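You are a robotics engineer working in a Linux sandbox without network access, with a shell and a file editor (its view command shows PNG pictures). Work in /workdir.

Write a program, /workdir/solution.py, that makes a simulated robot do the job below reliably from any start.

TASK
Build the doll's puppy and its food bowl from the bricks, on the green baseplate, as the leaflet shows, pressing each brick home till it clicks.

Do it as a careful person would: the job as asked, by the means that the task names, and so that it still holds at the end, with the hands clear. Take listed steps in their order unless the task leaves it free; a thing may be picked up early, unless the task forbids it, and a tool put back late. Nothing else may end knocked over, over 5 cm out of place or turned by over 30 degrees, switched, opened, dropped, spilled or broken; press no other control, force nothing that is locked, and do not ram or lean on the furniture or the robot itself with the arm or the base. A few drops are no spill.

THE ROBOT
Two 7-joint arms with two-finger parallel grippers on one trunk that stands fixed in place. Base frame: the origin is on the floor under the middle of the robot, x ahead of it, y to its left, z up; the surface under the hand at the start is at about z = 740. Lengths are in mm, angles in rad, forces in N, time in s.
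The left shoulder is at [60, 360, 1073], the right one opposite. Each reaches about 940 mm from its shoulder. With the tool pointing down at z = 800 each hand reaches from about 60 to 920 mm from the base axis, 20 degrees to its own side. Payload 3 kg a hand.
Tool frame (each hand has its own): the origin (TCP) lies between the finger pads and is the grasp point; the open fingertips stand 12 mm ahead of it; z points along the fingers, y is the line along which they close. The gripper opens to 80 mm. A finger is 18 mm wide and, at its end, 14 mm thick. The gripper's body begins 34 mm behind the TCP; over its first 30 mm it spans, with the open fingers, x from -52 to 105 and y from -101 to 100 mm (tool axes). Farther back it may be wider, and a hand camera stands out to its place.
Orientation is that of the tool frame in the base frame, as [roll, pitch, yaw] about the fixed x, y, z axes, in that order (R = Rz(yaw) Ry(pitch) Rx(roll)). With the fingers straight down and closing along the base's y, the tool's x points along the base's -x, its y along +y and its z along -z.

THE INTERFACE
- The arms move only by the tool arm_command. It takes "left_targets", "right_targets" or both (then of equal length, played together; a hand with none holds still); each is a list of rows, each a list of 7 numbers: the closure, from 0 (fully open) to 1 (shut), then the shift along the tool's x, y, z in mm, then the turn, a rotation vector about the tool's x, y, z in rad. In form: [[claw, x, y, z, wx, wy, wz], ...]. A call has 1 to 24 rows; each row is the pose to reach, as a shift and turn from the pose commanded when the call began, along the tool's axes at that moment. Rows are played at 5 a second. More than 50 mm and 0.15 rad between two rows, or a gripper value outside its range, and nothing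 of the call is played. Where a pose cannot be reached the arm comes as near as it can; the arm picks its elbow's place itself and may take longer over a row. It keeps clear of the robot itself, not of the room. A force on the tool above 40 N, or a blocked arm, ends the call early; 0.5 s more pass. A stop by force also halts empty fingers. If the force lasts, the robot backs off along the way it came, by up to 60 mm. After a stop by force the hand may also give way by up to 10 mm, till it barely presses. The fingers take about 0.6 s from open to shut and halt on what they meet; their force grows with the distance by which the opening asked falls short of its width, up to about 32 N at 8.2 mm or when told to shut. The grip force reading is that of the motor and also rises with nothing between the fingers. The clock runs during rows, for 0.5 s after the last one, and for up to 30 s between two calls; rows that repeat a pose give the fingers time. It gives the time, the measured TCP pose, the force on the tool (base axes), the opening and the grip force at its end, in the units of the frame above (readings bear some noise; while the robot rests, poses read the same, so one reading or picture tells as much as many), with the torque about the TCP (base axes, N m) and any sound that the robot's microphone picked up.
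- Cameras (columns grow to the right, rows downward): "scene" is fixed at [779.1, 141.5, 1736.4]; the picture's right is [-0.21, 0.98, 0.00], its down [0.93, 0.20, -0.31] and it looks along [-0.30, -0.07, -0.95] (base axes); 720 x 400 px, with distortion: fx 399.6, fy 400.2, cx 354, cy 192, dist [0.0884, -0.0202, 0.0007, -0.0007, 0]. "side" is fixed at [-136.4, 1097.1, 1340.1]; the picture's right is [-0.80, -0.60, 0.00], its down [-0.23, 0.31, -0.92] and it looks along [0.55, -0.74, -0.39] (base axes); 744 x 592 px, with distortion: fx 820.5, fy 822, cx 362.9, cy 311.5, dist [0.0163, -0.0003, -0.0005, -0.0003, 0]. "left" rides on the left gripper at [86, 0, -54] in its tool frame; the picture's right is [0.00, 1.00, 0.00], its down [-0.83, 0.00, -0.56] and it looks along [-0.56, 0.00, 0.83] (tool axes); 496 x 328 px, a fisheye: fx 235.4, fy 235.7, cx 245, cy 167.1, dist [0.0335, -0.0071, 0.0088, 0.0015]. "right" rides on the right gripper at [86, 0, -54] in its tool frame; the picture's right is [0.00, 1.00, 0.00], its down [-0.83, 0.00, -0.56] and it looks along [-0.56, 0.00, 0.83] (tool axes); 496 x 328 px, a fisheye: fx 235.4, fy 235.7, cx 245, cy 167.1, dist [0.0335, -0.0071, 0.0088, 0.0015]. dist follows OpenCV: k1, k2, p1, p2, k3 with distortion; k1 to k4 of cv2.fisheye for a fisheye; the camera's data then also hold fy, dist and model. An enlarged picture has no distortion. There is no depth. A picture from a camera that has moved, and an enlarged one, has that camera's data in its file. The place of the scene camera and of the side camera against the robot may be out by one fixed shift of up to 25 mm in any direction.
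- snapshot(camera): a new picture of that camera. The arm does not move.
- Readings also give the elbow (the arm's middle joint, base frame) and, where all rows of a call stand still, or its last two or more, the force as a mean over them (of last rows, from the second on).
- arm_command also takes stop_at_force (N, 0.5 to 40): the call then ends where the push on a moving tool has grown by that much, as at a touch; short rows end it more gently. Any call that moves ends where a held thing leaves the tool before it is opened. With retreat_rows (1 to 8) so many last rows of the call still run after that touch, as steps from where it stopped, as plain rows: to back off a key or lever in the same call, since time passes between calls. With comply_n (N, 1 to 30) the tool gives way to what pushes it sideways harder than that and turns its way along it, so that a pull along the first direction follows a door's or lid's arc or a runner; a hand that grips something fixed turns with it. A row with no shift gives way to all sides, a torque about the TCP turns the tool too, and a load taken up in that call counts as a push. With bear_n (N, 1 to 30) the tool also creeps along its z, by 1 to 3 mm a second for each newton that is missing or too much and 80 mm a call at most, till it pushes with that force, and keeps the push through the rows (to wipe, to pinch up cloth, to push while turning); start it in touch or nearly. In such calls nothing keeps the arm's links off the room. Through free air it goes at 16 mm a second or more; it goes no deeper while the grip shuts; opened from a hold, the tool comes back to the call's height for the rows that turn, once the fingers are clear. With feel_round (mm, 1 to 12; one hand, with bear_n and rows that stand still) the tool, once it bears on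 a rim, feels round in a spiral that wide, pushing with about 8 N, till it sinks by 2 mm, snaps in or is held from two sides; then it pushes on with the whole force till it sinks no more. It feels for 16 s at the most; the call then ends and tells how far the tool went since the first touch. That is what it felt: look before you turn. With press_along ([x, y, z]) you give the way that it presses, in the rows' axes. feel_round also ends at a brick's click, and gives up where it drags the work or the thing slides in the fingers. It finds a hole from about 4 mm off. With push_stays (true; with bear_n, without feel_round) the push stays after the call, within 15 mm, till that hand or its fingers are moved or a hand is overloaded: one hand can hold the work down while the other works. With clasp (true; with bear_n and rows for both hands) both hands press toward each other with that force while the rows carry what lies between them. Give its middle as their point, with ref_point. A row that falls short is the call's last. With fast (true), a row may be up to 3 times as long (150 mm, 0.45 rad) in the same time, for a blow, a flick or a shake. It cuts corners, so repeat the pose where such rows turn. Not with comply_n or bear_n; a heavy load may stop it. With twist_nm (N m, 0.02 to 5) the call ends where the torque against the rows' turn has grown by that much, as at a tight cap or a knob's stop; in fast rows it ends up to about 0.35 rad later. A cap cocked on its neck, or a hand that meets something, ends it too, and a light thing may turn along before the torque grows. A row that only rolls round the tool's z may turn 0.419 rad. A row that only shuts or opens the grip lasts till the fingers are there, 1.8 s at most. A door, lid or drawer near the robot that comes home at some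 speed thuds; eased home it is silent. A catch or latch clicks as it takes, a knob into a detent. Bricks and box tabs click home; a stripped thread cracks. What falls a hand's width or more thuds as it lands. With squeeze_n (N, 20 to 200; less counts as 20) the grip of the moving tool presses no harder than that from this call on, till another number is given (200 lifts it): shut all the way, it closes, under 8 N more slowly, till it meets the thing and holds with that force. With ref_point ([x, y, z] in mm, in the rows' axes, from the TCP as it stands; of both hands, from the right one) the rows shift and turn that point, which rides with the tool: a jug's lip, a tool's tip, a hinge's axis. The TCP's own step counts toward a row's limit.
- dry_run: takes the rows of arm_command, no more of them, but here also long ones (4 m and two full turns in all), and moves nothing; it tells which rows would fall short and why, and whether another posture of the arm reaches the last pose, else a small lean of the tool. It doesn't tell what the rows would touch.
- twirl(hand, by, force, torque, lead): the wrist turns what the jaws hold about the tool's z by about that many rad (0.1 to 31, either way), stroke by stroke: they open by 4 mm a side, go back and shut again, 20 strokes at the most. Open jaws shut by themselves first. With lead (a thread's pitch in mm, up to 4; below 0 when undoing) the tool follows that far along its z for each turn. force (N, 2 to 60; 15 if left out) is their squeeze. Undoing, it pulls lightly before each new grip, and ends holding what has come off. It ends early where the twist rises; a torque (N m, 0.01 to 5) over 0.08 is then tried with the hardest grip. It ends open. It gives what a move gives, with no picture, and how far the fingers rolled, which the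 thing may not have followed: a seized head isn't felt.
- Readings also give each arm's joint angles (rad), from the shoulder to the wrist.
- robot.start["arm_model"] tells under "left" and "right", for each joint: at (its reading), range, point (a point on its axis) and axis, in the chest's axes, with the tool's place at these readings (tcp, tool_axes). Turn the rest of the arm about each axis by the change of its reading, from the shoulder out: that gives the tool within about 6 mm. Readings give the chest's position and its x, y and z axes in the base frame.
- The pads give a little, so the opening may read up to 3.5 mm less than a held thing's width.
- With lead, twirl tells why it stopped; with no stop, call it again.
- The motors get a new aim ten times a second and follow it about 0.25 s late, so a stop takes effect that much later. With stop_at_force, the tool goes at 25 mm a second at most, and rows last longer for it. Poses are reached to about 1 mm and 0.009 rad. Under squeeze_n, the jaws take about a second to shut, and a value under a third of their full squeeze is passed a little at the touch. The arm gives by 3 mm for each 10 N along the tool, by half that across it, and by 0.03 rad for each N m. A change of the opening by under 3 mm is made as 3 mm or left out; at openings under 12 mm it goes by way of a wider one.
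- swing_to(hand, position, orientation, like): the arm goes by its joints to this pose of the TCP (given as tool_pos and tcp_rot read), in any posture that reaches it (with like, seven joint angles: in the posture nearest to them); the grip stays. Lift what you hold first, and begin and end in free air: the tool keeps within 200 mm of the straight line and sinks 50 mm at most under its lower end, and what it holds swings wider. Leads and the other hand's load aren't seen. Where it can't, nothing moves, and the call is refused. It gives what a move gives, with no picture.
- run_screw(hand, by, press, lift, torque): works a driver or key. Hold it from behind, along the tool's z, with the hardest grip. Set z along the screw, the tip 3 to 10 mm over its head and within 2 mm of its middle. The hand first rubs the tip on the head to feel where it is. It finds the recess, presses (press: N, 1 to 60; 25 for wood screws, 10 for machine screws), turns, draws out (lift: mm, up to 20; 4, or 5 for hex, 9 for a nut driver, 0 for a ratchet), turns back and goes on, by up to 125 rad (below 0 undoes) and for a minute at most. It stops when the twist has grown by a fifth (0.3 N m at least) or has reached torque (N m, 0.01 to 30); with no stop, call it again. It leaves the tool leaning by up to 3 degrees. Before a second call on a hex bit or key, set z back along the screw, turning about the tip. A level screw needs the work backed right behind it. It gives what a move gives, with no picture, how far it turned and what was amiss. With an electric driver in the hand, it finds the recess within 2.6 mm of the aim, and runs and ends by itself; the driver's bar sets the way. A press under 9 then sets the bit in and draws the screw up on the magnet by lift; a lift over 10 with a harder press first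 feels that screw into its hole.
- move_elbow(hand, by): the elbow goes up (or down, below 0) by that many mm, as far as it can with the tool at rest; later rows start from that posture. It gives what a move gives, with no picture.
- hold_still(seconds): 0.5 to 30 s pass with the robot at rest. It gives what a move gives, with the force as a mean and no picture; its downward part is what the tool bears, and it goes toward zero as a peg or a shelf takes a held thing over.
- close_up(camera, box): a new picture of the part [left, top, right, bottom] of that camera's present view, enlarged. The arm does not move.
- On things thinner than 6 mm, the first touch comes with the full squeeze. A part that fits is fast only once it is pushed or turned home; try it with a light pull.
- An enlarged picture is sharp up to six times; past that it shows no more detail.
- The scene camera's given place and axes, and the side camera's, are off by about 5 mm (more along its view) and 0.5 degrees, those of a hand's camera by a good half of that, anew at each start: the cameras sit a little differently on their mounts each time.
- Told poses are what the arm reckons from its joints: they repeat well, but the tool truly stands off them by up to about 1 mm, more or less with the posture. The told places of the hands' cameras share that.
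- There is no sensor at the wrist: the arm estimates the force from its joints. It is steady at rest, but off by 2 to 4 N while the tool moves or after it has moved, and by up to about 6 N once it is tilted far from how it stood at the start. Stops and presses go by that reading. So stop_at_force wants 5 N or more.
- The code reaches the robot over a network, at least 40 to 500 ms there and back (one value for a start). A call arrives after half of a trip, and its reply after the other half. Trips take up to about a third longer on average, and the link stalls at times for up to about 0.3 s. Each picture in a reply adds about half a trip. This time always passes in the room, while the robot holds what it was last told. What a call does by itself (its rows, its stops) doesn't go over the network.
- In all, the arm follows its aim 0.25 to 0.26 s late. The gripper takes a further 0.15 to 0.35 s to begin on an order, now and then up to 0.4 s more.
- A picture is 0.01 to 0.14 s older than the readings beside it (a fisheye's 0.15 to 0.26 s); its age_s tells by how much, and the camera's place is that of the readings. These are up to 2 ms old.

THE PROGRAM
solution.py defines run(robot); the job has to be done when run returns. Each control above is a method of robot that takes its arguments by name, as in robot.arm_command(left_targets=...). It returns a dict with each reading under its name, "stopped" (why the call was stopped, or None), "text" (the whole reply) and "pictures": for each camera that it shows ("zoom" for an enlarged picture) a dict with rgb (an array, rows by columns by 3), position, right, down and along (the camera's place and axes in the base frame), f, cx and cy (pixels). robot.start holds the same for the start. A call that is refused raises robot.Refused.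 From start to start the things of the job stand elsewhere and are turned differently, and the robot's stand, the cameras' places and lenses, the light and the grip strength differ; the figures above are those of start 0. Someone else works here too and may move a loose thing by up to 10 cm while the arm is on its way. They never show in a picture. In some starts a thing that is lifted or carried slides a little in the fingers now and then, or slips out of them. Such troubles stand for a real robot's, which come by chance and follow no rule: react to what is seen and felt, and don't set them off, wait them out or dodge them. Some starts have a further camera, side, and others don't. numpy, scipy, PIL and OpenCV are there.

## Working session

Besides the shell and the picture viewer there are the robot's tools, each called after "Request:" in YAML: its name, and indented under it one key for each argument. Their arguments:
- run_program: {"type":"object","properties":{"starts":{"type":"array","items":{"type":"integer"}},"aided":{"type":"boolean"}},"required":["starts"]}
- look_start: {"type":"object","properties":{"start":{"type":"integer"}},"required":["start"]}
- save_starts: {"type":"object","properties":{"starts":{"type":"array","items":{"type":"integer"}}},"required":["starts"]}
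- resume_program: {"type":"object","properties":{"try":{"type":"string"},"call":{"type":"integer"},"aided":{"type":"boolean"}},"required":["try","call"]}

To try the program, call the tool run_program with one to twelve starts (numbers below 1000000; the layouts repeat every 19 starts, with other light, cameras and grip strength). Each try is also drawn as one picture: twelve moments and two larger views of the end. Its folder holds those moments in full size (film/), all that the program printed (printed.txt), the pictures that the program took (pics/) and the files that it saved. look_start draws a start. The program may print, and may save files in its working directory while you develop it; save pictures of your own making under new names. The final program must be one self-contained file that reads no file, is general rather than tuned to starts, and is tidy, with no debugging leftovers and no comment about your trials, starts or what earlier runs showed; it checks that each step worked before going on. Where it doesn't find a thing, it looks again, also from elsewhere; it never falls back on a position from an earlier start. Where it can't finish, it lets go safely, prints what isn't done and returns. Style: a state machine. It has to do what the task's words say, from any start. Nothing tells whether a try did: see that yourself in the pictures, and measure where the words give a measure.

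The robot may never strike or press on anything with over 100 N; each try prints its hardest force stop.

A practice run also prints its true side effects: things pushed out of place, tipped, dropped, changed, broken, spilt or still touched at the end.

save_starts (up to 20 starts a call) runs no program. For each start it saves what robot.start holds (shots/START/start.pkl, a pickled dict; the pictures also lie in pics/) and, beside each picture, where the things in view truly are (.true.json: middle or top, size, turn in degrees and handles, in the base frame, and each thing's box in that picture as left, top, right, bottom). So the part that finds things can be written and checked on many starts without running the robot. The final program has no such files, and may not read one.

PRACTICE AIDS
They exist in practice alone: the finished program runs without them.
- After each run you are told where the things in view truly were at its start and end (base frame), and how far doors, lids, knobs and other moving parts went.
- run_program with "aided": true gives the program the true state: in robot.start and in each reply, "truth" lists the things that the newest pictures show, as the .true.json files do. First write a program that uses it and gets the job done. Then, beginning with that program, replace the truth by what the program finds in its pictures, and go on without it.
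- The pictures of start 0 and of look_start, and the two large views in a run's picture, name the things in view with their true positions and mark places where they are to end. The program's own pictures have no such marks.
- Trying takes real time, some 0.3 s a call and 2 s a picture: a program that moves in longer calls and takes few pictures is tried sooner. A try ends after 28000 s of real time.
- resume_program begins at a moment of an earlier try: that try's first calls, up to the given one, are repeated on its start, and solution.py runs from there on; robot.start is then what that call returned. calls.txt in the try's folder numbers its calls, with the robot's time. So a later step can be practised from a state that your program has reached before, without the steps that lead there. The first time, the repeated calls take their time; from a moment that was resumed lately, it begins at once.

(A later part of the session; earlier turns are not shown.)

View /workdir/runs/037_start34/film.png

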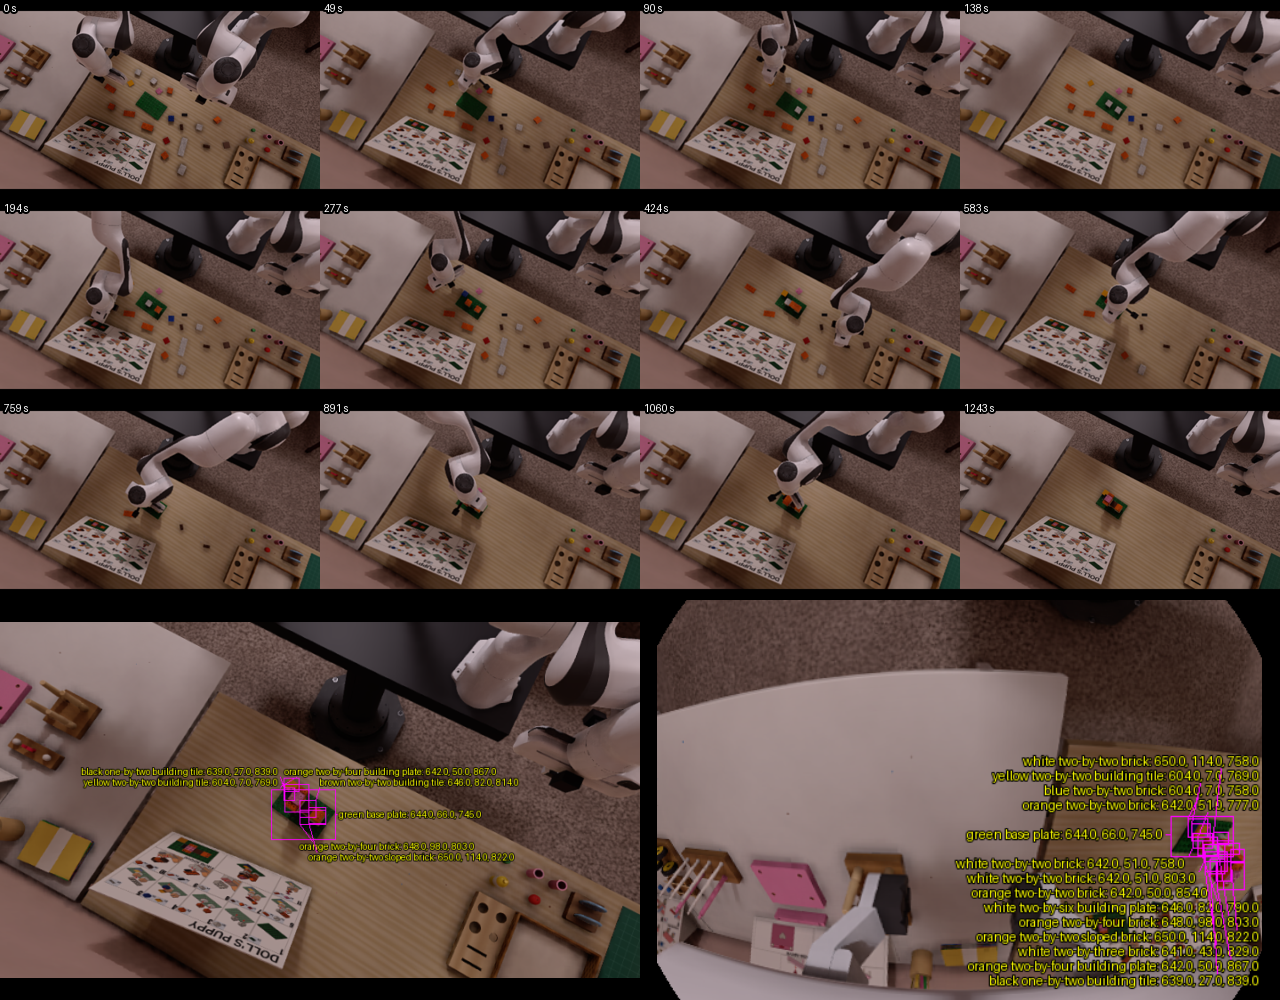

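```bash
cd /workdir && for s in 30 34 63; do ls runs/037_start$s/pics | grep png | tail -4; tail -8 runs/037_start$s/calls.txt | cut -c1-200; done; cat src/f_builder.py
```

```text
712_zoom.png
720_zoom.png
725_zoom.png
728_zoom.png
672 853.3 s arm_command
673 854.8 s arm_command
674 855.0 s close_up
675 856.8 s arm_command
676 858.2 s arm_command
677 858.3 s close_up
678 863.9 s arm_command
679 865.7 s arm_command
928_zoom.png
932_zoom.png
936_zoom.png
939_zoom.png
876 1230.1 s arm_command
877 1231.5 s arm_command
878 1231.7 s close_up
879 1233.8 s arm_command
880 1235.2 s arm_command
881 1235.3 s close_up
882 1241.0 s arm_command
883 1242.6 s arm_command
859_zoom.png
864_zoom.png
868_zoom.png
871_zoom.png
812 1153.1 s arm_command
813 1154.6 s arm_command
814 1154.8 s close_up
815 1156.6 s arm_command
816 1158.1 s arm_command
817 1158.3 s close_up
818 1163.2 s arm_command
819 1164.7 s move_elbow
# ---------------------------------------------------------------- the state machine

SURVEY_HEIGHT = TABLE + 320
SURVEY_SHIFTS = [(0, 0), (50, -110), (-30, 110)]
HOVER, PERCHED = 5.3, 4.2   # a piece's height over its seat: just clear of the studs, and resting on them
STIFFNESS = 2.0             # N of push for each mm by which the aim is lowered
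MOST_ATTEMPTS = 6           # at pressing one piece home before it is set down and taken anew
MOST_DETOURS = 40           # troubles, pushes and set-downs in all


class State(Enum):
    CALIBRATE = auto()   # find each camera's place on its hand
    SURVEY = auto()      # look over the whole table
    HUNT = auto()        # look closely for a missing piece
    CHOOSE = auto()      # plan the next move, in the leaflet's order
    REACH = auto()       # go to the piece and check that it is still there
    SLIDE = auto()       # push a hemmed-in piece into the open
    GRASP = auto()       # take the piece
    SET_DOWN = auto()    # leave it where it can be taken better
    APPROACH = auto()    # carry it over its seat and check the baseplate
    ALIGN = auto()       # line it up with the studs
    PRESS = auto()       # press it till it clicks
    RELEASE = auto()     # let go and rise
    VERIFY = auto()      # check that it sits on its seat and has clicked
    TAMP = auto()        # press it again from above
    RECOVER = auto()     # back off and look at what has changed
    FINISH = auto()      # let go, take the hands away and report
    DONE = auto()


class Builder:
    """Each state is a method of the same name that does one step and returns the next state."""

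    def __init__(self, robot):
        self.robot, self.heard, self.state = robot, Counter(), State.CALIBRATE
        self.hands = [Hand(robot, side, self.heard) for side in ("left", "right")]
        self.table = Table(self.hands)
        self.job = self.sighting = None
        self.suspects = []
        self.taken = self.held = self.target = None
        self.surveys = self.detours = self.attempts = self.tamps = 0
        self.joints_before = None
        self.skew = 0.0

    def run(self):
        while self.state is not State.DONE:
            step = self.state.name.lower()
            try:
                self.state = getattr(self, step)()
            except Exception as trouble:
                print(f"{step}: {trouble}")
                self.detours += 1
                self.state = self.state_after_trouble()

    def state_after_trouble(self):
        if self.state is State.FINISH:
            return State.DONE
        return State.FINISH if self.detours > MOST_DETOURS + 3 else State.RECOVER

    @property
    def joints(self):
        """How many pieces are fast: each clicks as it goes home and pops if it comes loose."""
        return self.heard["click"] - self.heard["pop"]

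    @property
    def clicked(self):
        """Whether the piece in work has clicked home."""
        return self.joints_before is not None and self.joints > self.joints_before

    @property
    def all_fast(self):
        """Whether it has, and so has anything that came loose under it and can be pressed through it."""
        return self.clicked and (self.job.seat.overhanging or self.joints > len(self.table.built))

    # ------------------------------------------------------------ moving and looking

    @property
    def load(self):
        return None if self.held is None else (self.job.piece.kind.shape, self.held)

    def park(self, hand):
        if np.linalg.norm(offset(hand.pose, hand.rest)[:3]) > 20:
            hand.move(*self.table.way(hand, hand.rest, self.load))
        hand.untwist()

    def travel(self, hand, target):
        for other in self.hands:
            if other is not hand or hand.elbow_drift > 1.2:
                self.park(other)
        hand.move(*self.table.way(hand, target, self.load))
        hand.raise_elbow()

    def scan(self, hand, station, low, high):
        """Looks down on a rectangle of the table from above a station (x, y)."""
        self.travel(hand, hand.within_reach(shift(*station, SURVEY_HEIGHT) @ FINGERS_DOWN))
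        plan = hand.photograph_table(np.array(low, float), np.array(high, float))
        labels = colour_labels(plan)
        if self.load and hand is self.job.hand:
            labels[cv2.dilate(silhouettes(plan, [(self.load[0], hand.pose @ self.held)]), disc(30)) > 0] = UNSEEN
        return plan, labels

    def scan_round(self, hand, pose):
        centre = pose[:2, 3]
        station = centre + [-90, 0] + SURVEY_SHIFTS[self.detours % len(SURVEY_SHIFTS)]
        return [self.scan(hand, station, centre - 210, centre + 210)]

    def look_round(self, place):
        """Pictures of a place and of what may lie over it, from several sides."""
        hand = min(self.hands, key=lambda hand: np.linalg.norm(place - hand.shoulder))
        points = self.table.obstacles()
        top = nearby(points, shift(*place), 70)[:, 2].max(initial=TABLE)
        views = []
        for angle in np.array([-2.1, -0.7, 0.7, 2.1]) + 0.3 * (self.detours % 3 - 1):
            yaw = hand.azimuth(place) - hand.sign * ROLL_MIDDLE + angle
            for height in max(top + 55, TABLE + 110) + np.arange(0, 90, 30):
                tool = hand.within_reach(level(*place[:2], height, yaw) @ FINGERS_DOWN @ shift(x=25))
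                if clearance(tool, WIDEST, points) > 20:
                    self.travel(hand, tool)
                    views.append(hand.photograph(np.array([[*place[:2], TABLE], [*place[:2], top]]), 85.0))
                    break
        return views

    def suspect(self, scans, kinds, last):
        """Notes where pieces of these kinds may lie, going by plan views and by the pose where they were last."""
        known, self.suspects = self.table.known(), []
        for kind in kinds:
            glimpses = [piece.pose[:3, 3] for piece in self.table.loose if piece.kind is kind and piece not in known]
            self.suspects += [(kind, place) for place in suspect_places(scans, kind, last[:3, 3], glimpses, known)]

    def next_search(self):
        """The state that follows a search, going by what is still missing."""
        missing = self.table.missing()
        self.suspects = [(kind, place) for kind, place in self.suspects if kind in missing]
        if self.suspects:
            return State.HUNT
        return State.SURVEY if missing and self.surveys < len(SURVEY_SHIFTS) else State.CHOOSE

    def neighbours(self, piece):
        return [other.body for other in self.table.loose
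                if other is not piece and apart(other.pose, piece.pose) < 110] + self.table.bodies()

    def look_at_piece(self, hand, piece):
        """A picture of the place where a piece is expected, and what stands there most likely."""
        view = hand.photograph(apply(piece.pose, piece.kind.shape.hull), 14.0)
        fits = [fit_piece(view, kind, piece.pose @ turn(z=angle), 7.0, self.neighbours(piece))
                for kind in KINDS if kind.colour == piece.kind.colour
                for angle in np.arange(0, kind.shape.period - 0.1, QUARTER)]
        return view, max(fits, key=lambda fit: fit.score + 0.05 * (fit.kind is piece.kind))

    def edges_of(self, piece, view, pose):
        parts = [(piece.kind.shape, np.eye(4))]
        return visible_edges(view, parts, pose, self.neighbours(piece))

    def look_at_baseplate(self, hand):
        """Corrects the baseplate's pose, which must be about what it was."""
        table = self.table
        view = hand.photograph(np.vstack([apply(at, shape.hull) for shape, at in table.bodies()]), 10.0)
        others = [(self.load[0], hand.pose @ self.held)] if self.load else []
        pose, score = fit_standing(view, table.parts(), table.base, 7.0, others)
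        if score < CLEARLY or best_row(view, table.parts(), pose, others) is not pose:
            raise Trouble("the baseplate is not where it was")
        table.base = levelled(pose, TABLE)

    def see_source(self):
        """The pose of the piece that stands between the open fingers."""
        job, kind = self.job, self.job.piece.kind
        view = job.hand.photograph(apply(job.source, kind.shape.hull), 10.0)
        edges = self.edges_of(job.piece, view, job.source)
        start = search_pose(view, edges, job.source, [2.4, 2.4, 0, 0, 0, 0], 0.4)
        source = refine_pose([self.sighting, (view, edges)], start, job.source, [2, 2, 1, 0.004, 0.004, 0.05])
        if balanced_support(view, edges, source) < 0.3:
            raise Trouble(f"the {kind.name} is not between the fingers")
        return source

    def see_load(self, view):
        """Whether the held piece is seen; it is measured from how it was taken, unless it has slid since."""
        hand = self.job.hand
        parts = [(self.job.piece.kind.shape, self.taken)]

        def fit(pose, spread):
            edges = visible_edges(view, parts, pose, self.table.bodies())
            pose = refine_pose([(view, edges)], pose, pose, spread)
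            return edges, pose, balanced_support(view, edges, pose)

        edges, pose, score = fit(hand.pose, [0.2, 0.5, 0.2, 0.008, 0.012, 0.008])
        self.held = inverse(hand.pose) @ pose @ self.taken
        shifted = np.hypot(*offset(hand.pose, pose)[[0, 2]]) > 0.8
        if shifted or score < 0.6:
            start = search_pose(view, edges, hand.pose, [6, 0, 13, 0, 0.25, 0])
            _, slid, better = fit(start, [1, 0.5, 1, 0.008, 0.03, 0.008])
            close = np.linalg.norm(offset(pose, slid) * [1, 1, 1, 40, 40, 40]) < 3
            if better - score > (0.1 if not shifted else -0.02 if close else 0.06):
                self.taken = self.held = inverse(hand.pose) @ slid @ self.taken
                score = better
        return score > 0.3

    def see_seat(self, view, seat, pose, others):
        """The pose of a seat, from the edges of the pieces round it."""
        parts = [(shape, inverse(seat.pose) @ at) for shape, at in self.table.parts()]
        edges = visible_edges(view, parts, pose, others)
        start = search_pose(view, edges, pose, [3.0, 3.0, 0, 0, 0, 0], 0.5)
        upright = levelled(pose, TABLE + seat.pose[2, 3])
        pose = refine_pose([(view, edges)], start, upright, [2, 2, 0.6, 0.004, 0.004, 0.02])
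        if balanced_support(view, edges, pose) < 0.36:
            raise Trouble("the puppy is not where it was")
        return pose

    def sight(self):
        """Measures the held piece and its seat in one picture."""
        hand, seat = self.job.hand, self.job.seat
        places = hand.pose @ self.held, self.target, raised(self.target, -BRICK)
        view = hand.photograph(np.vstack([apply(place, seat.kind.shape.hull) for place in places]), 12.0)
        if not self.see_load(view):
            raise Trouble(f"the {seat.kind.name} is not in the fingers as it should be")
        self.target = self.see_seat(view, seat, self.target, [(seat.kind.shape, hand.pose @ self.held)])

    def misfit(self):
        """The held piece's shift and turn from its seat."""
        return offset(self.target, self.job.hand.pose @ self.held)

    def gap(self):
        """The held piece's height over its seat if it is in line with it, however far off the camera it is."""
        hand, error = self.job.hand, self.misfit()
        ray = offset(self.target, hand.pose @ hand.mount)[:3] - [0, 0, self.job.seat.kind.shape.height]
        return error[2] - ray[2] * (error[:2] @ ray[:2]) / (ray[:2] @ ray[:2])

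    def over_seat(self, gap, stand_off=0.0):
        """The tool pose that holds the piece over its seat, standing off from pieces beside it."""
        aside = stand_off * self.table.open_side(self.job.seat)
        return self.target @ shift(*aside, gap) @ inverse(self.held)

    def push_home(self, idle, at_end):
        """Bears down stroke by stroke, as hard as the seat calls for; more would lever an overhang off."""
        hand, seat, pops = self.job.hand, self.job.seat, self.heard["pop"]
        stroke, hardest = (1.5, 9.5) if seat.overhanging else (4.0, 4 + 2.5 * seat.studs + 1.5 * self.attempts)
        for _ in range(9):
            lacking = hardest - (hand.push - idle)
            if lacking < 0 or self.heard["pop"] > pops or at_end():
                break
            hand.bear_down(min(stroke, 1 + lacking / STIFFNESS))

    # ------------------------------------------------------------ the states

    def calibrate(self):
        for hand in self.hands:
            for x in (None, 520, 400):
                if x is not None:
                    hand.move(shift(x, hand.pose[1, 3], SURVEY_HEIGHT) @ FINGERS_DOWN)
                if hand.calibrate():
                    break
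            else:
                print(f"the {hand.side} camera could not be checked against its fingers")
        return State.SURVEY

    def survey(self):
        dx, dy = SURVEY_SHIFTS[self.surveys % len(SURVEY_SHIFTS)]
        self.surveys += 1
        scans = []
        for hand in self.hands:
            ys = sorted([-130 * hand.sign, 660 * hand.sign])
            for x, xs in ((440, (290, 760)), (690, (560, 1050))):
                station = x + dx, (260 + dy) * hand.sign
                scans.append(self.scan(hand, station, *zip(xs, ys)))
        self.table.take_stock(scans)
        if self.table.base is None:
            print("the green baseplate was not found")
            return State.SURVEY if self.surveys < 2 * len(SURVEY_SHIFTS) else State.FINISH
        self.table.take_surroundings(scans)
        if self.surveys > 1:
            self.suspect(scans, self.table.missing(), self.table.base)
        return self.next_search()

    def hunt(self):
        """Looks closely at a place where a missing piece may lie, in whatever pose."""
        table, (kind, place) = self.table, self.suspects.pop(0)
        views = self.look_round(place)
        piece = find_stray(views, kind, place, table.known(), table.bodies()) if len(views) > 1 else None
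        if piece is not None:
            table.admit(piece)
        return self.next_search()

    def choose(self):
        self.joints_before = None
        if not self.table.open_seats or self.detours > MOST_DETOURS:
            return State.FINISH
        if self.joints < len(self.table.built) - 2:
            print("the puppy has come apart")
            return State.FINISH
        self.job = self.table.next_job()
        if self.job is not None:
            return State.REACH
        if self.surveys < 2 * len(SURVEY_SHIFTS):
            return State.SURVEY
        print(f"no {self.table.open_seats[0].kind.name} can be found and taken")
        return State.FINISH

    def reach(self):
        job, hand, table = self.job, self.job.hand, self.table
        piece, expected, planned = job.piece, job.piece.kind, job.source
        hand.opening = job.opening
        table.tried.append(job.tool)
        self.travel(hand, drawn_back(job.tool))
        if not piece.astray:
            view, seen = self.look_at_piece(hand, piece)
            if seen.score < CLEARLY:
                table.loose.remove(piece)
                raise Trouble(f"the {expected.name} is not where it was")
            piece.kind, piece.pose, piece.score = seen.kind, seen.pose, seen.score
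            job.source = seen.pose_like(planned)
            if (seen.kind is not expected or np.linalg.norm(offset(planned, job.source)[3:]) > 0.2
                    or clearance(job.tool, job.opening, table.obstacles(piece)) < 0):
                return State.CHOOSE
            self.sighting = view, self.edges_of(piece, view, job.source)
            hand.move(drawn_back(job.tool, 24))
        return State.SLIDE if job.sliding else State.GRASP

    def slide(self):
        job, hand = self.job, self.job.hand
        self.table.loose.remove(job.piece)
        self.detours += 1
        hand.touch_down(drawn_back(job.tool, 4.5), stride=6)
        hand.play(hand.route(job.tool, job.spot @ job.grip.hold, stride=4), stop_at_force=14)
        return State.RECOVER

    def grasp(self):
        job, hand, kind = self.job, self.job.hand, self.job.piece.kind
        self.table.loose.remove(job.piece)
        hand.touch_down(job.tool)
        source = job.source if job.piece.astray else self.see_source()
        hand.set_opening(0)
        if not (hand.holding if job.piece.astray else -3.6 < hand.width - job.grip.width < 1.5):
            raise Trouble(f"the fingers did not close on the {kind.name}")
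        self.table.tried.pop()
        unsquared = offset(hand.pose, source @ job.grip.hold)
        self.taken = self.held = moved(np.eye(4), unsquared * [1, 0, 1, 0, 1, 0]) @ inverse(job.grip.hold)
        self.attempts, self.tamps, self.skew = 0, 0, 0.0
        if job.piece.astray:
            hand.move(raised(hand.pose, 6), drawn_back(raised(hand.pose, 6)), stop_at_force=15)
        return State.APPROACH if job.seat else State.SET_DOWN

    def set_down(self):
        job, hand, piece = self.job, self.job.hand, self.job.piece
        if job.spot is None:
            job.spot = next(islice(self.table.set_downs(job), 5 * self.attempts, None), job.source)
        tool = job.spot @ job.grip.hold
        self.travel(hand, raised(tool, 32))
        seen = not piece.astray and self.see_load(
            hand.photograph(apply(hand.pose @ self.held, piece.kind.shape.hull), 14.0))
        tool = raised(tool, max(0.0, TABLE + 0.4 - apply(tool @ self.held, piece.kind.shape.hull)[:, 2].min()))
        hand.touch_down(tool, short=30)
        hand.set_opening(job.opening)
        pose, self.held = hand.pose @ self.held, None
        hand.move(drawn_back(hand.pose), stride=12)
        self.detours += 1
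        if seen and pose[2, 3] < TABLE + 3:
            self.table.loose.append(Piece(piece.kind, levelled(pose, TABLE), piece.score))
            return State.CHOOSE
        self.suspects = [(piece.kind, pose[:3, 3])]
        return State.HUNT

    def approach(self):
        job, hand, table = self.job, self.job.hand, self.table
        top = max(at[2, 3] + shape.top for shape, at in table.parts())
        gap = max(30.0, top + 14 - job.seat.pose[2, 3])
        self.target = table.base @ job.seat.pose
        if hand.slack(self.over_seat(0)) < 2:
            return State.SET_DOWN
        self.travel(hand, self.over_seat(gap))
        self.look_at_baseplate(hand)
        self.target = table.base @ job.seat.pose
        self.sight()
        if room_at_seat(self.over_seat(0), job.grip, table.obstacles()) < -0.5:
            return State.SET_DOWN
        return State.ALIGN

    def align(self):
        hand, seat = self.job.hand, self.job.seat
        self.attempts += 1
        if self.attempts > MOST_ATTEMPTS:
            raise Trouble(f"the {seat.kind.name} does not go in")
        for gap, stand_off in ((BRICK + 6, 2.0), (10.0, 1.6), (HOVER, 1.2)):
            if self.misfit()[2] > gap + 3:
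                hand.touch_down(self.over_seat(gap, stand_off), stride=8)
                self.sight()
        for tolerance in np.arange(0.25, 0.6, 0.04):
            wanted = self.over_seat(HOVER + max(0.0, self.skew / 1.5), 0.3) @ shift(x=self.skew)
            error = offset(wanted @ self.held, hand.pose @ self.held)
            if np.hypot(*error[:2]) + 0.7 * abs(error[5]) * max(seat.kind.shape.half) < tolerance:
                break
            hand.nudge(wanted)
        if self.table.open_side(seat).any():
            hand.sink(0.0, (self.over_seat(0, -0.5) - self.over_seat(0, 0.3))[:2, 3])
        return State.PRESS

    def press(self):
        hand = self.job.hand
        hover, idle = hand.aim, hand.push
        self.joints_before = self.joints
        hand.sink(self.misfit()[2] - 3.0)
        self.sight()
        for _ in range(3):
            before = self.gap()
            self.push_home(idle, lambda: self.gap() < (1.5 if self.all_fast else -1.5))
            hand.bear_down(min(0.0, hand.aim[2, 3] - hand.pose[2, 3] + 1.5))
            self.sight()
            if self.all_fast or abs(self.gap()) < 1.3:
                return State.RELEASE
            if self.gap() > max(3.0, before - 0.5):
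                self.skew = np.clip(1.5 * (self.misfit()[2] - PERCHED), -self.attempts, self.attempts)
                self.skew += (0, 0, 0.5, -0.5)[self.attempts % 4]
                break
        hand.sink(hand.aim[2, 3] - hover[2, 3])
        self.sight()
        return State.ALIGN

    def release(self):
        hand = self.job.hand
        hand.set_opening(self.job.grip.width + RELEASE)
        self.held = None
        hand.move(raised(hand.pose, 34), stride=12)
        return State.VERIFY

    def verify(self):
        hand, table, seat = self.job.hand, self.table, self.job.seat
        shape = seat.kind.shape
        view = hand.photograph(np.vstack([apply(raised(self.target, up), shape.hull) for up in (0, -BRICK)]), 14.0)
        self.target = self.see_seat(view, seat, self.target, [(shape, self.target)])
        edges = visible_edges(view, [(shape, np.eye(4))], self.target, table.bodies())
        pose = refine_pose([(view, edges)], self.target, self.target, [1, 1, 1, 0.01, 0.01, 0.02], 1.5)
        error = np.linalg.norm(offset(self.target, pose)[:3]) if balanced_support(view, edges, pose) > 0.3 else np.inf
        if not self.all_fast and error < 4 and self.tamps < 2:
            return State.TAMP
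        if error > 1.5:
            raise Trouble(f"the {seat.kind.name} does not sit on its seat")
        if not self.clicked:
            print(f"the {seat.kind.name} sits on its seat, but no click was heard")
        table.base = levelled(self.target @ inverse(seat.pose), TABLE)
        table.built.append(seat)
        self.surveys = 0
        return State.CHOOSE

    def tamp(self):
        """Presses a piece that is on its seat, but not yet fast, with the shut fingers."""
        hand, shape = self.job.hand, self.job.seat.kind.shape
        self.tamps += 1
        self.attempts += 1
        above = hand.pose
        on_top = self.target @ shift(*shape.crown, shape.top - tip_height(shape)) @ self.job.grip.hold
        hand.set_opening(0)
        hand.touch_down(raised(on_top, 2.0), stride=6)
        self.push_home(hand.push, lambda: self.all_fast)
        hand.move(above, stride=6)
        hand.set_opening(self.job.grip.width + RELEASE)
        return State.VERIFY

    def recover(self):
        for hand in self.hands:
            hand.come_to_rest()
        if self.job is None:
            return State.SURVEY
        job, hand = self.job, self.job.hand
        holding = self.held is not None and hand.holding and not self.all_fast
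        fallen = not holding and (self.held is not None or job.piece.astray)
        if not holding:
            self.held = None
            if hand.holding:
                hand.set_opening(hand.width + RELEASE)
        if self.all_fast and job.seat in self.table.open_seats:
            self.table.built.append(job.seat)
        self.joints_before, last = None, hand.pose
        if last[2, 3] < SURVEY_HEIGHT - 60:
            hand.move(raised(last, 35) if holding else drawn_back(raised(last, 3), 32))
        scans = self.scan_round(hand, last)
        if fallen:
            self.table.locate_baseplate(scans)
        else:
            self.table.take_stock(scans)
        if not holding:
            self.suspect(scans, [job.piece.kind], last)
            return self.next_search()
        self.attempts, job.spot = self.attempts + 1, None
        return State.APPROACH if job.seat and self.attempts < 4 else State.SET_DOWN

    def finish(self):
        for hand in self.hands:
            with suppress(Trouble, self.robot.Refused):
                if self.held is not None and hand is self.job.hand:
                    hand.touch_down(raised(hand.pose, TABLE - hand.pose[2, 3]), np.inf, stride=2.5)
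                    hand.set_opening(hand.width + RELEASE)
                    self.held = None
                    hand.move(drawn_back(hand.pose))
            with suppress(Trouble, self.robot.Refused):
                self.park(hand)
        for seat in self.table.open_seats:
            print(f"not done: step {seat.step}, {seat.kind.name}")
        if self.joints < len(self.table.built):
            print(f"not done: {len(self.table.built) - self.joints} of the pieces did not click home")
        return State.DONE


def run(robot):
    Builder(robot).run()
```

```bash
cd /workdir && cat > endm.py <<'EOF'
import sys,glob,os,cv2,numpy as np
run=sys.argv[1]
ims=[]
for d in sorted(glob.glob(f'runs/{run}_start*'),key=lambda d:int(d.split('start')[1])):
    p=sorted(glob.glob(d+'/pics/*_zoom.png'),key=lambda p:int(os.path.basename(p).split('_')[0]))[-1]
    im=cv2.resize(cv2.imread(p),(380,380),interpolation=cv2.INTER_AREA)
    cv2.putText(im,d.split('start')[1],(5,22),0,0.8,(0,255,255),2)
    ims.append(im)
while len(ims)%4: ims.append(np.zeros_like(ims[0]))
cv2.imwrite('v/m.png',np.vstack([np.hstack(ims[i:i+4]) for i in range(0,len(ims),4)]))
EOF
python3 endm.py 037; cat src/d_arm.py
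```

```text
# ---------------------------------------------------------------- the arms

UPPER_ARM, FOREARM, WRIST_BEHIND, WRIST_ASIDE = 326.5, 392.5, 207.0, 88.0
LEAST_BEND = -0.24
ROLL_MIDDLE, ROLL_SPAN = 0.785, 2.865
ROWS_PER_CALL, ROW_SHIFT, ROW_TURN, FINEST_TURN = 24, 42.0, 0.13, 0.0055
RESTING_JOINTS = [-0.41, -0.63, 0.0, 2.69, 0.0, 1.09, -0.41]
OUTWARD_YIELD = 0.12   # mm away from the shoulder for each mm that the arm gives under a push


class Trouble(Exception):
    """A step did not work out."""


def camera_pose(picture):
    left, _, right = np.linalg.svd(np.stack([picture["right"], picture["down"], picture["along"]], 1))
    pose = shift(*picture["position"])
    pose[:3, :3] = left @ right
    return pose


class Hand:
    """One arm with its gripper and its camera; pose is where the tool is, aim where it was sent."""

    def __init__(self, robot, side, heard):
        self.robot, self.side, self.heard = robot, side, heard
        self.sign = 1 if side == "left" else -1
        self.shoulder = np.array([60.0, 360.0 * self.sign, 1073.0])
        self.rest = shift(380, 500 * self.sign, 1060) @ FINGERS_DOWN
        self.opening = WIDEST
        self.note(robot.start)
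        self.aim = self.pose
        self.lens = robot.start["pictures"][side]
        self.mount = inverse(self.pose) @ camera_pose(self.lens)

    def note(self, reply):
        self.pose = shift(*reply[self.side + "_tool_pos"])
        self.pose[:3, :3] = Rotation.from_euler("xyz", reply[self.side + "_tcp_rot"]).as_matrix()
        self.width = reply[self.side + "_width"]
        self.push = reply[self.side + "_wrist_force"][2]
        self.elbow_drift = abs(reply[self.side + "_joint angles"][2])
        self.listen(reply)

    def listen(self, reply):
        sounds = " ".join(line for line in reply["text"].splitlines() if line.startswith("heard"))
        self.heard.update({sound: sounds.count(sound) for sound in ("click", "pop")})

    @property
    def holding(self):
        return self.opening == 0 and self.width > 3

    def azimuth(self, point):
        return np.arctan2(point[1] - self.shoulder[1], point[0] - self.shoulder[0])

    def roll(self, pose):
        """How far the last joint stands from the middle of its range in a pose."""
        x, y, _ = ((self.shoulder - pose[:3, 3]) * [1, 1, pose[2, 2] ** 4]) @ pose[:3, :3]
        return wrap(np.arctan2(y, x) + self.sign * ROLL_MIDDLE)

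    def slack(self, pose):
        """How far a pose lies inside the arm's reach and the ranges of its wrist, in mm."""
        x, y, z = apply(inverse(pose), self.shoulder)
        aside, behind = np.hypot(x, y) - WRIST_ASIDE, -z - WRIST_BEHIND
        stretch = np.hypot(aside, behind)
        cosine = (stretch ** 2 + FOREARM ** 2 - UPPER_ARM ** 2) / (2 * stretch * FOREARM)
        bend = np.arctan2(aside, behind) - np.arccos(min(cosine, 1.0))
        return min(UPPER_ARM + FOREARM - stretch, stretch - 220, 200 * (bend - LEAST_BEND),
                   200 * (ROLL_SPAN - 0.15 - abs(self.roll(pose))))

    def side_lean(self, pose):
        """How far the tool leans out of the arm's own plane; the elbow has to swing out for that."""
        return abs((turn(z=-self.azimuth(pose[:3, 3])) @ pose)[1, 2])

    def within_reach(self, pose):
        """The pose, drawn toward the arm's easy range as far as need be."""
        for _ in range(15):
            if self.slack(pose) < 20:
                pose = shift(*0.1 * ([480, 200 * self.sign] - pose[:2, 3])) @ pose
        return pose

    def line(self, start, end, stride=ROW_SHIFT):
        """Poses on a straight line, turning the way that keeps the last joint in its range."""
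        a, b = start[:3, 3], end[:3, 3]
        swing = self.azimuth(b) - self.azimuth(a)
        spin = self.roll(end) - self.roll(start)
        spin += wrap(heading(end) - heading(start) - swing - spin)
        tilt = offset(turn(z=swing + spin) @ start, end)[3:]
        count = np.linalg.norm(b - a) / stride
        count = int(max(count, (abs(spin) + 1.5 * abs(swing) + np.linalg.norm(tilt)) / ROW_TURN)) + 1
        poses = []
        for part in np.arange(1, count + 1) / count:
            point = a + part * (b - a)
            pose = turn(z=self.azimuth(point) - self.azimuth(a) + part * spin) @ start @ turn(*(part * tilt))
            pose[:3, 3] = point
            poses.append(pose)
        return poses

    def route(self, *stops, stride=ROW_SHIFT):
        """Poses through the given stops, with a short rest at each."""
        poses = []
        for start, end in zip((self.aim, *stops), stops):
            poses += self.line(start, end, stride) + [end]
        return poses

    def play(self, poses, **options):
        for first in range(0, len(poses), ROWS_PER_CALL):
            part = poses[first:first + ROWS_PER_CALL]
            rows = [[1 - self.opening / WIDEST, *map(float, offset(self.aim, pose))] for pose in part]
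            reply = self.robot.arm_command(**{self.side + "_targets": rows}, **options)
            self.note(reply)
            self.aim = self.pose if reply["stopped"] else part[-1]
            if reply["stopped"]:
                raise Trouble(f"the {self.side} hand was {reply['stopped']}")

    def move(self, *stops, stride=ROW_SHIFT, **options):
        """Goes through free air and makes sure of having got to the last stop."""
        self.play(self.route(*stops, stride=stride), **options)
        if self.misses(stops[-1]):
            self.aim = self.pose
            self.raise_elbow()
            self.play(self.route(stops[-1]), stop_at_force=10)
        if self.misses(stops[-1]):
            self.aim = self.pose
            raise Trouble(f"the {self.side} hand fell short")
        self.aim = moved(self.aim, offset(self.aim, self.pose) / 2)

    def misses(self, pose):
        return np.linalg.norm(offset(self.pose, pose) * [1, 1, 1, 100, 100, 100]) > 5

    def come_to_rest(self):
        self.note(self.robot.hold_still(seconds=0.5))
        self.aim = self.pose

    def raise_elbow(self):
        """Undoes the elbow's sideways drift, which would in time run the shoulder into its stop."""
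        if self.elbow_drift > 0.45:
            self.note(self.robot.move_elbow(hand=self.side, by=200))
            self.aim = self.pose

    def untwist(self):
        """Brings the resting arm back into its natural posture, if there is a way."""
        self.raise_elbow()
        if self.elbow_drift > 0.5:
            angles = Rotation.from_matrix(self.rest[:3, :3]).as_euler("xyz")
            with suppress(self.robot.Refused):
                self.note(self.robot.swing_to(hand=self.side, position=self.rest[:3, 3].tolist(),
                                              orientation=angles.tolist(), like=RESTING_JOINTS))
            self.aim = self.pose

    def nudge(self, wanted):
        """Corrects the aim by what the pose is off; turns finer than the arm's steps are left out."""
        error = offset(self.pose, wanted)
        error[3:] *= np.abs(error[3:]) > FINEST_TURN
        self.play([moved(self.aim, error)] * 2)

    def sink(self, depth, aside=(0.0, 0.0)):
        """Lowers the aim slowly; against something, the arm's give makes this a push."""
        self.play(self.route(shift(*aside, -depth) @ self.aim, stride=2.0))

    def bear_down(self, depth):
        """Pushes harder, or eases off, making up for the way the arm yields outward under load."""
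        azimuth = self.azimuth(self.pose[:3, 3])
        self.sink(depth, -OUTWARD_YIELD * depth * np.array([np.cos(azimuth), np.sin(azimuth)]))

    def touch_down(self, pose, short=2.5, stride=ROW_SHIFT):
        """Goes slowly to a pose next to something, and is content with a touch that far short of it."""
        try:
            self.move(pose, stride=stride, stop_at_force=9)
        except Trouble:
            if np.linalg.norm(offset(self.pose, pose)[:3]) > short:
                raise

    def set_opening(self, opening):
        self.opening = float(np.clip(opening, 0, WIDEST))
        self.play([self.aim])

    def fisheye_pixels(self, points):
        x, y, z = apply(inverse(self.pose @ self.mount), points).T
        aside = np.hypot(x, y) + 1e-9
        angle = np.arctan2(aside, z)
        bent = angle * (1 + sum(k * angle ** (2 * n) for n, k in enumerate(self.lens["dist"], 1)))
        return np.c_[self.lens["cx"] + self.lens["f"] * bent * x / aside,
                     self.lens["cy"] + self.lens["fy"] * bent * y / aside]

    def photograph(self, points, margin=0.0):
        """An enlarged picture that shows the points and a margin (mm) round them."""
        pixels = self.fisheye_pixels(points)
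        distance = np.linalg.norm(np.mean(points, axis=0) - (self.pose @ self.mount)[:3, 3])
        border = margin * self.lens["f"] / distance
        size = np.array(self.lens["rgb"].shape[1::-1])
        low = np.clip(pixels.min(0) - border, 0, size - 30)
        high = np.clip(pixels.max(0) + border, low + 30, size)
        reply = self.robot.close_up(camera=self.side, box=[*map(float, low), *map(float, high)])
        self.listen(reply)
        picture = reply["pictures"]["zoom"]
        centre = picture["cx"], picture["cy"]
        return View(picture["rgb"], self.pose @ self.mount, picture["f"], centre, (self.pose, self.width))

    def photograph_table(self, low, high):
        """A plan view of a rectangle of the table, from as many pictures as it takes to be sharp."""
        cuts = [np.linspace(a, b, int(np.ceil((b - a) / 270)) + 1) for a, b in zip(low, high)]
        views = []
        for xs, ys in product(*(list(zip(cut, cut[1:])) for cut in cuts)):
            tile = list(product(np.linspace(*xs, 3), np.linspace(*ys, 3), [TABLE]))
            views.append(self.photograph(np.array(tile), 6.0))
        return plan_view(views, low, high)

    def calibrate(self):
        """Corrects the camera's place on the hand by how it sees the finger pads."""
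        sightings = []
        for opening in (WIDEST, WIDEST / 2):
            self.set_opening(opening)
            edges = pad_edges(self.width)
            sightings.append((self.photograph(apply(self.pose, edges.points), 14.0), edges))
        seen = search_pose(*sightings[-1], self.pose, [10, 10, 10, 0, 0, 0], 1.0)
        for window in (1.5, 0.6):
            seen = refine_pose(sightings, seen, self.pose, [5, 5, 5, 0.006, 0.006, 0.006], window)
        if min(support(view, edges, seen) for view, edges in sightings) < 0.45:
            return False
        self.mount = inverse(seen) @ self.pose @ self.mount
        return True
```

View /workdir/v/m.png

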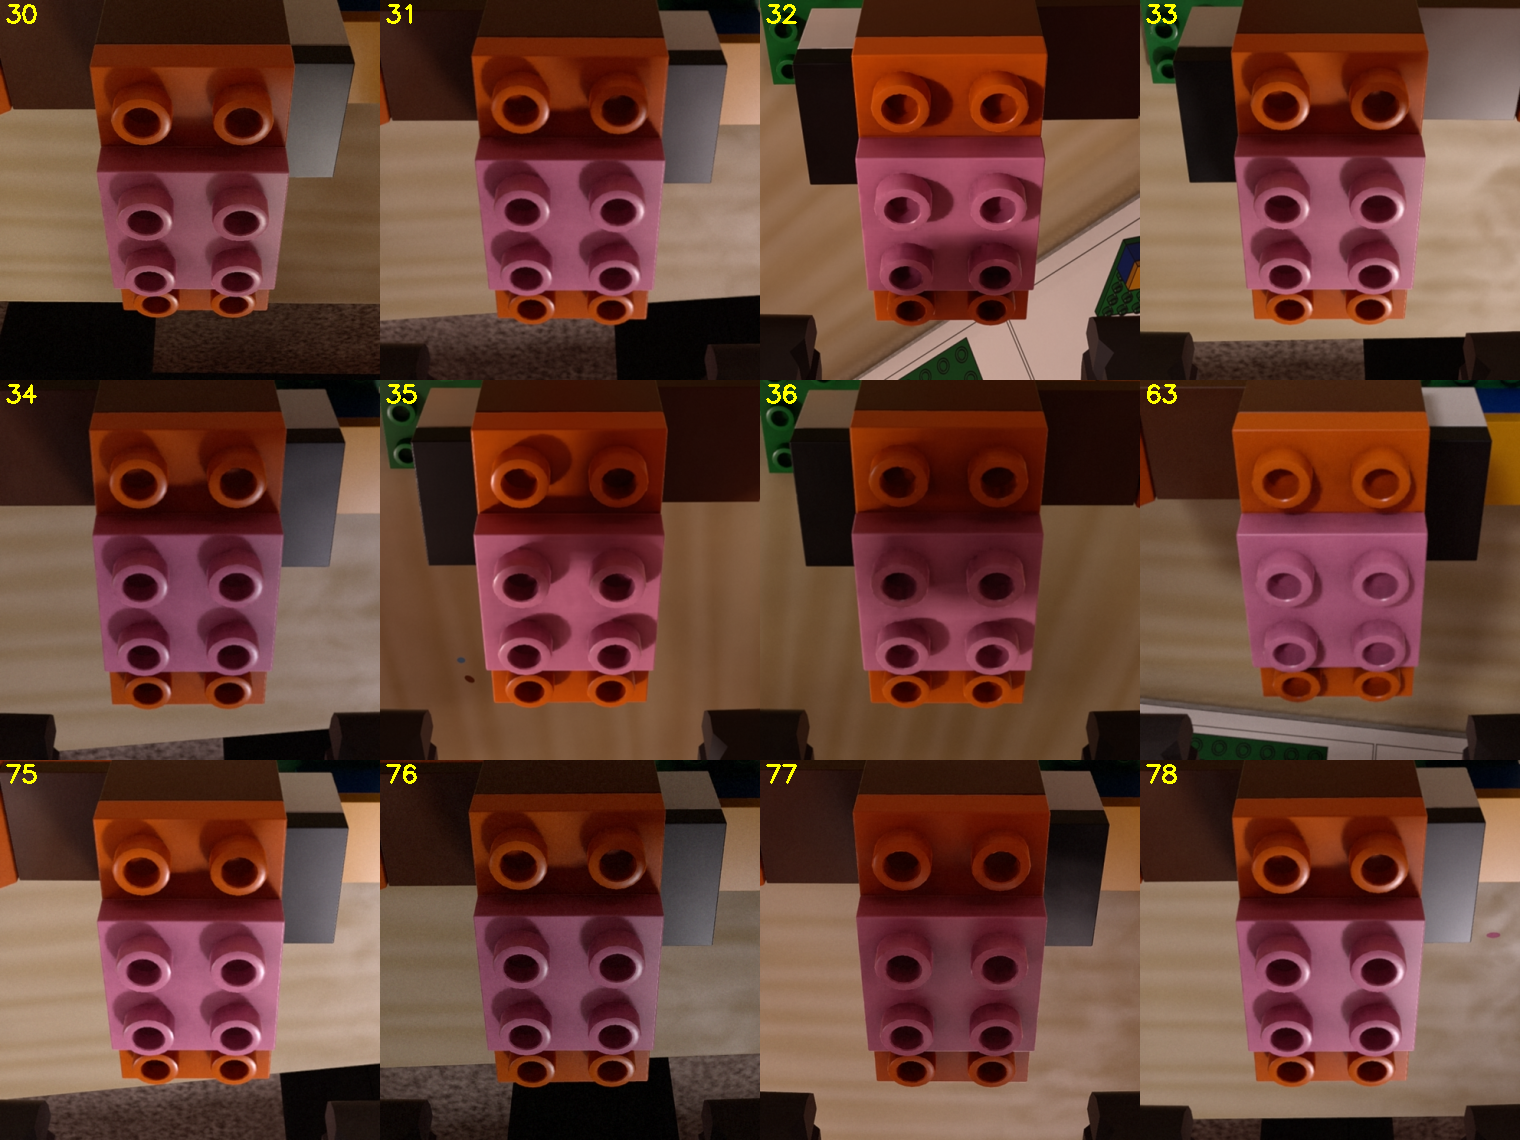

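```bash
cd /workdir
cat pe.py; cat pv.py; cat runs/037_start34/printed.txt; python3 pe.py 037_start34; python3 pe.py 037_start63; grep -v -E "arm_command$|close_up$" runs/037_start34/calls.txt | head -40
```

```text
import glob,re,sys
d=glob.glob('runs/'+sys.argv[1]+'*')[0]
p=sorted(int(re.findall(r'(\d+)_zoom',f)[0]) for f in glob.glob(d+'/pics/*_zoom.png'))
L=[l.split() for l in open(d+'/calls.txt')];k=0;last=-9
for i,l in enumerate(L):
    if l[3]=='close_up': k+=1
    if l[3]=='hold_still':
        if i>last+1: print('call',l[0],l[1],'s before',*p[max(0,k-10):k],'after',*p[k:k+14])
        last=i
import sys,glob,cv2,numpy as np
d=glob.glob('/workdir/runs/'+sys.argv[1]+'*')[0];k=float(sys.argv[2]);ims=[]
for a in sys.argv[3:]:
    im=cv2.imread(d+'/pics/%03d_zoom.png'%int(a))
    if im is None: continue
    im=cv2.convertScaleAbs(cv2.resize(im,None,fx=k,fy=k,interpolation=cv2.INTER_CUBIC),alpha=1.3)
    cv2.putText(im,a,(4,16),0,.55,(0,255,255),1,cv2.LINE_AA);ims.append(im)
h=max(i.shape[0] for i in ims);w=max(i.shape[1] for i in ims);cols=min(len(ims),int(2000//w))
o=np.zeros((h*((len(ims)+cols-1)//cols),w*cols,3),np.uint8)
for n,i in enumerate(ims): o[h*(n//cols):h*(n//cols)+i.shape[0],w*(n%cols):w*(n%cols)+i.shape[1]]=i
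cv2.imwrite('/workdir/v/m.png',o)
reach: the white 2x2 brick is not where it was
align: row 1 steps farther than a row can; nothing moved
approach: the left hand was stopped in row 14 (left hand): the held thing left the tool; the commanded pose is now the measured one
set_down: the right hand was stopped in row 3 (right hand): the held thing left the tool; the commanded pose is now the measured one
call 74 91.3 s before 50 54 55 57 59 61 70 76 79 85 after 91 92 93 94 97 100 104 105 107 109 111 114 119 123
call 385 489.8 s before 392 395 398 399 401 403 405 417 422 424 after 431 432 433 434 436 437 439 441 449 455 459 467 469 472
call 721 923.2 s before 734 736 738 740 748 754 761 764 768 771 after 778 779 780 781 786 788 790 792 795 796 797 798 799 800
call 834 1162.1 s before 856 857 862 864 867 870 873 875 877 880 after 896 897 898 899 902 904 907 910 914 917 921 922 924 926
call 77 98.7 s before 59 61 63 68 72 76 80 85 86 88 after 95 96 98 99 103 105 108 111 127 131 134 138 142 145
call 211 328.2 s before 209 210 212 214 216 225 230 233 236 239 after 246 247 248 249 253 255 257 260 263 266 269 270 272 274
call 623 895.3 s before 638 639 641 643 645 655 660 664 666 669 after 676 677 678 679 681 683 685 687 690 693 696 697 699 701
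71 85.1 s move_elbow
74 91.3 s hold_still
75 92.5 s hold_still
108 139.0 s move_elbow
116 154.7 s move_elbow
176 231.3 s move_elbow
185 247.8 s move_elbow
213 288.0 s move_elbow
249 334.2 s move_elbow
385 489.8 s hold_still
386 490.9 s hold_still
544 697.5 s move_elbow
575 735.3 s move_elbow
672 852.7 s move_elbow
680 867.9 s move_elbow
721 923.2 s hold_still
722 924.4 s hold_still
731 941.6 s move_elbow
740 963.2 s move_elbow
755 972.6 s move_elbow
757 977.2 s move_elbow
788 1022.8 s move_elbow
796 1027.6 s move_elbow
810 1067.3 s move_elbow
813 1071.9 s move_elbow
823 1100.7 s move_elbow
826 1137.8 s move_elbow
834 1162.1 s hold_still
835 1163.2 s hold_still
838 1169.1 s move_elbow
844 1178.2 s move_elbow
849 1186.3 s move_elbow
852 1190.8 s move_elbow
```

```bash
cd /workdir && sed -n 368,400p runs/037_start34/calls.txt; python3 pv.py 037_start34 0.7 401 403 405 417 422 424 431 432 433 434 436 437 439 441 449 455 459 467 469 472
```

```text
368 471.9 s arm_command
369 473.0 s arm_command
370 474.0 s arm_command
371 475.1 s arm_command
372 476.1 s arm_command
373 477.2 s arm_command
374 478.2 s arm_command
375 479.2 s arm_command
376 480.5 s arm_command
377 480.6 s close_up
378 482.3 s arm_command
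379 483.7 s arm_command
380 484.8 s arm_command
381 486.4 s arm_command
382 486.5 s close_up
383 488.1 s arm_command
384 488.3 s close_up
385 489.8 s hold_still
386 490.9 s hold_still
387 491.9 s arm_command
388 495.8 s arm_command
389 495.9 s close_up
390 496.2 s close_up
391 496.4 s close_up
392 496.6 s close_up
393 502.6 s arm_command
394 502.8 s close_up
395 503.3 s close_up
396 504.9 s arm_command
397 505.0 s close_up
398 506.2 s arm_command
399 506.4 s close_up
400 507.6 s arm_command
```

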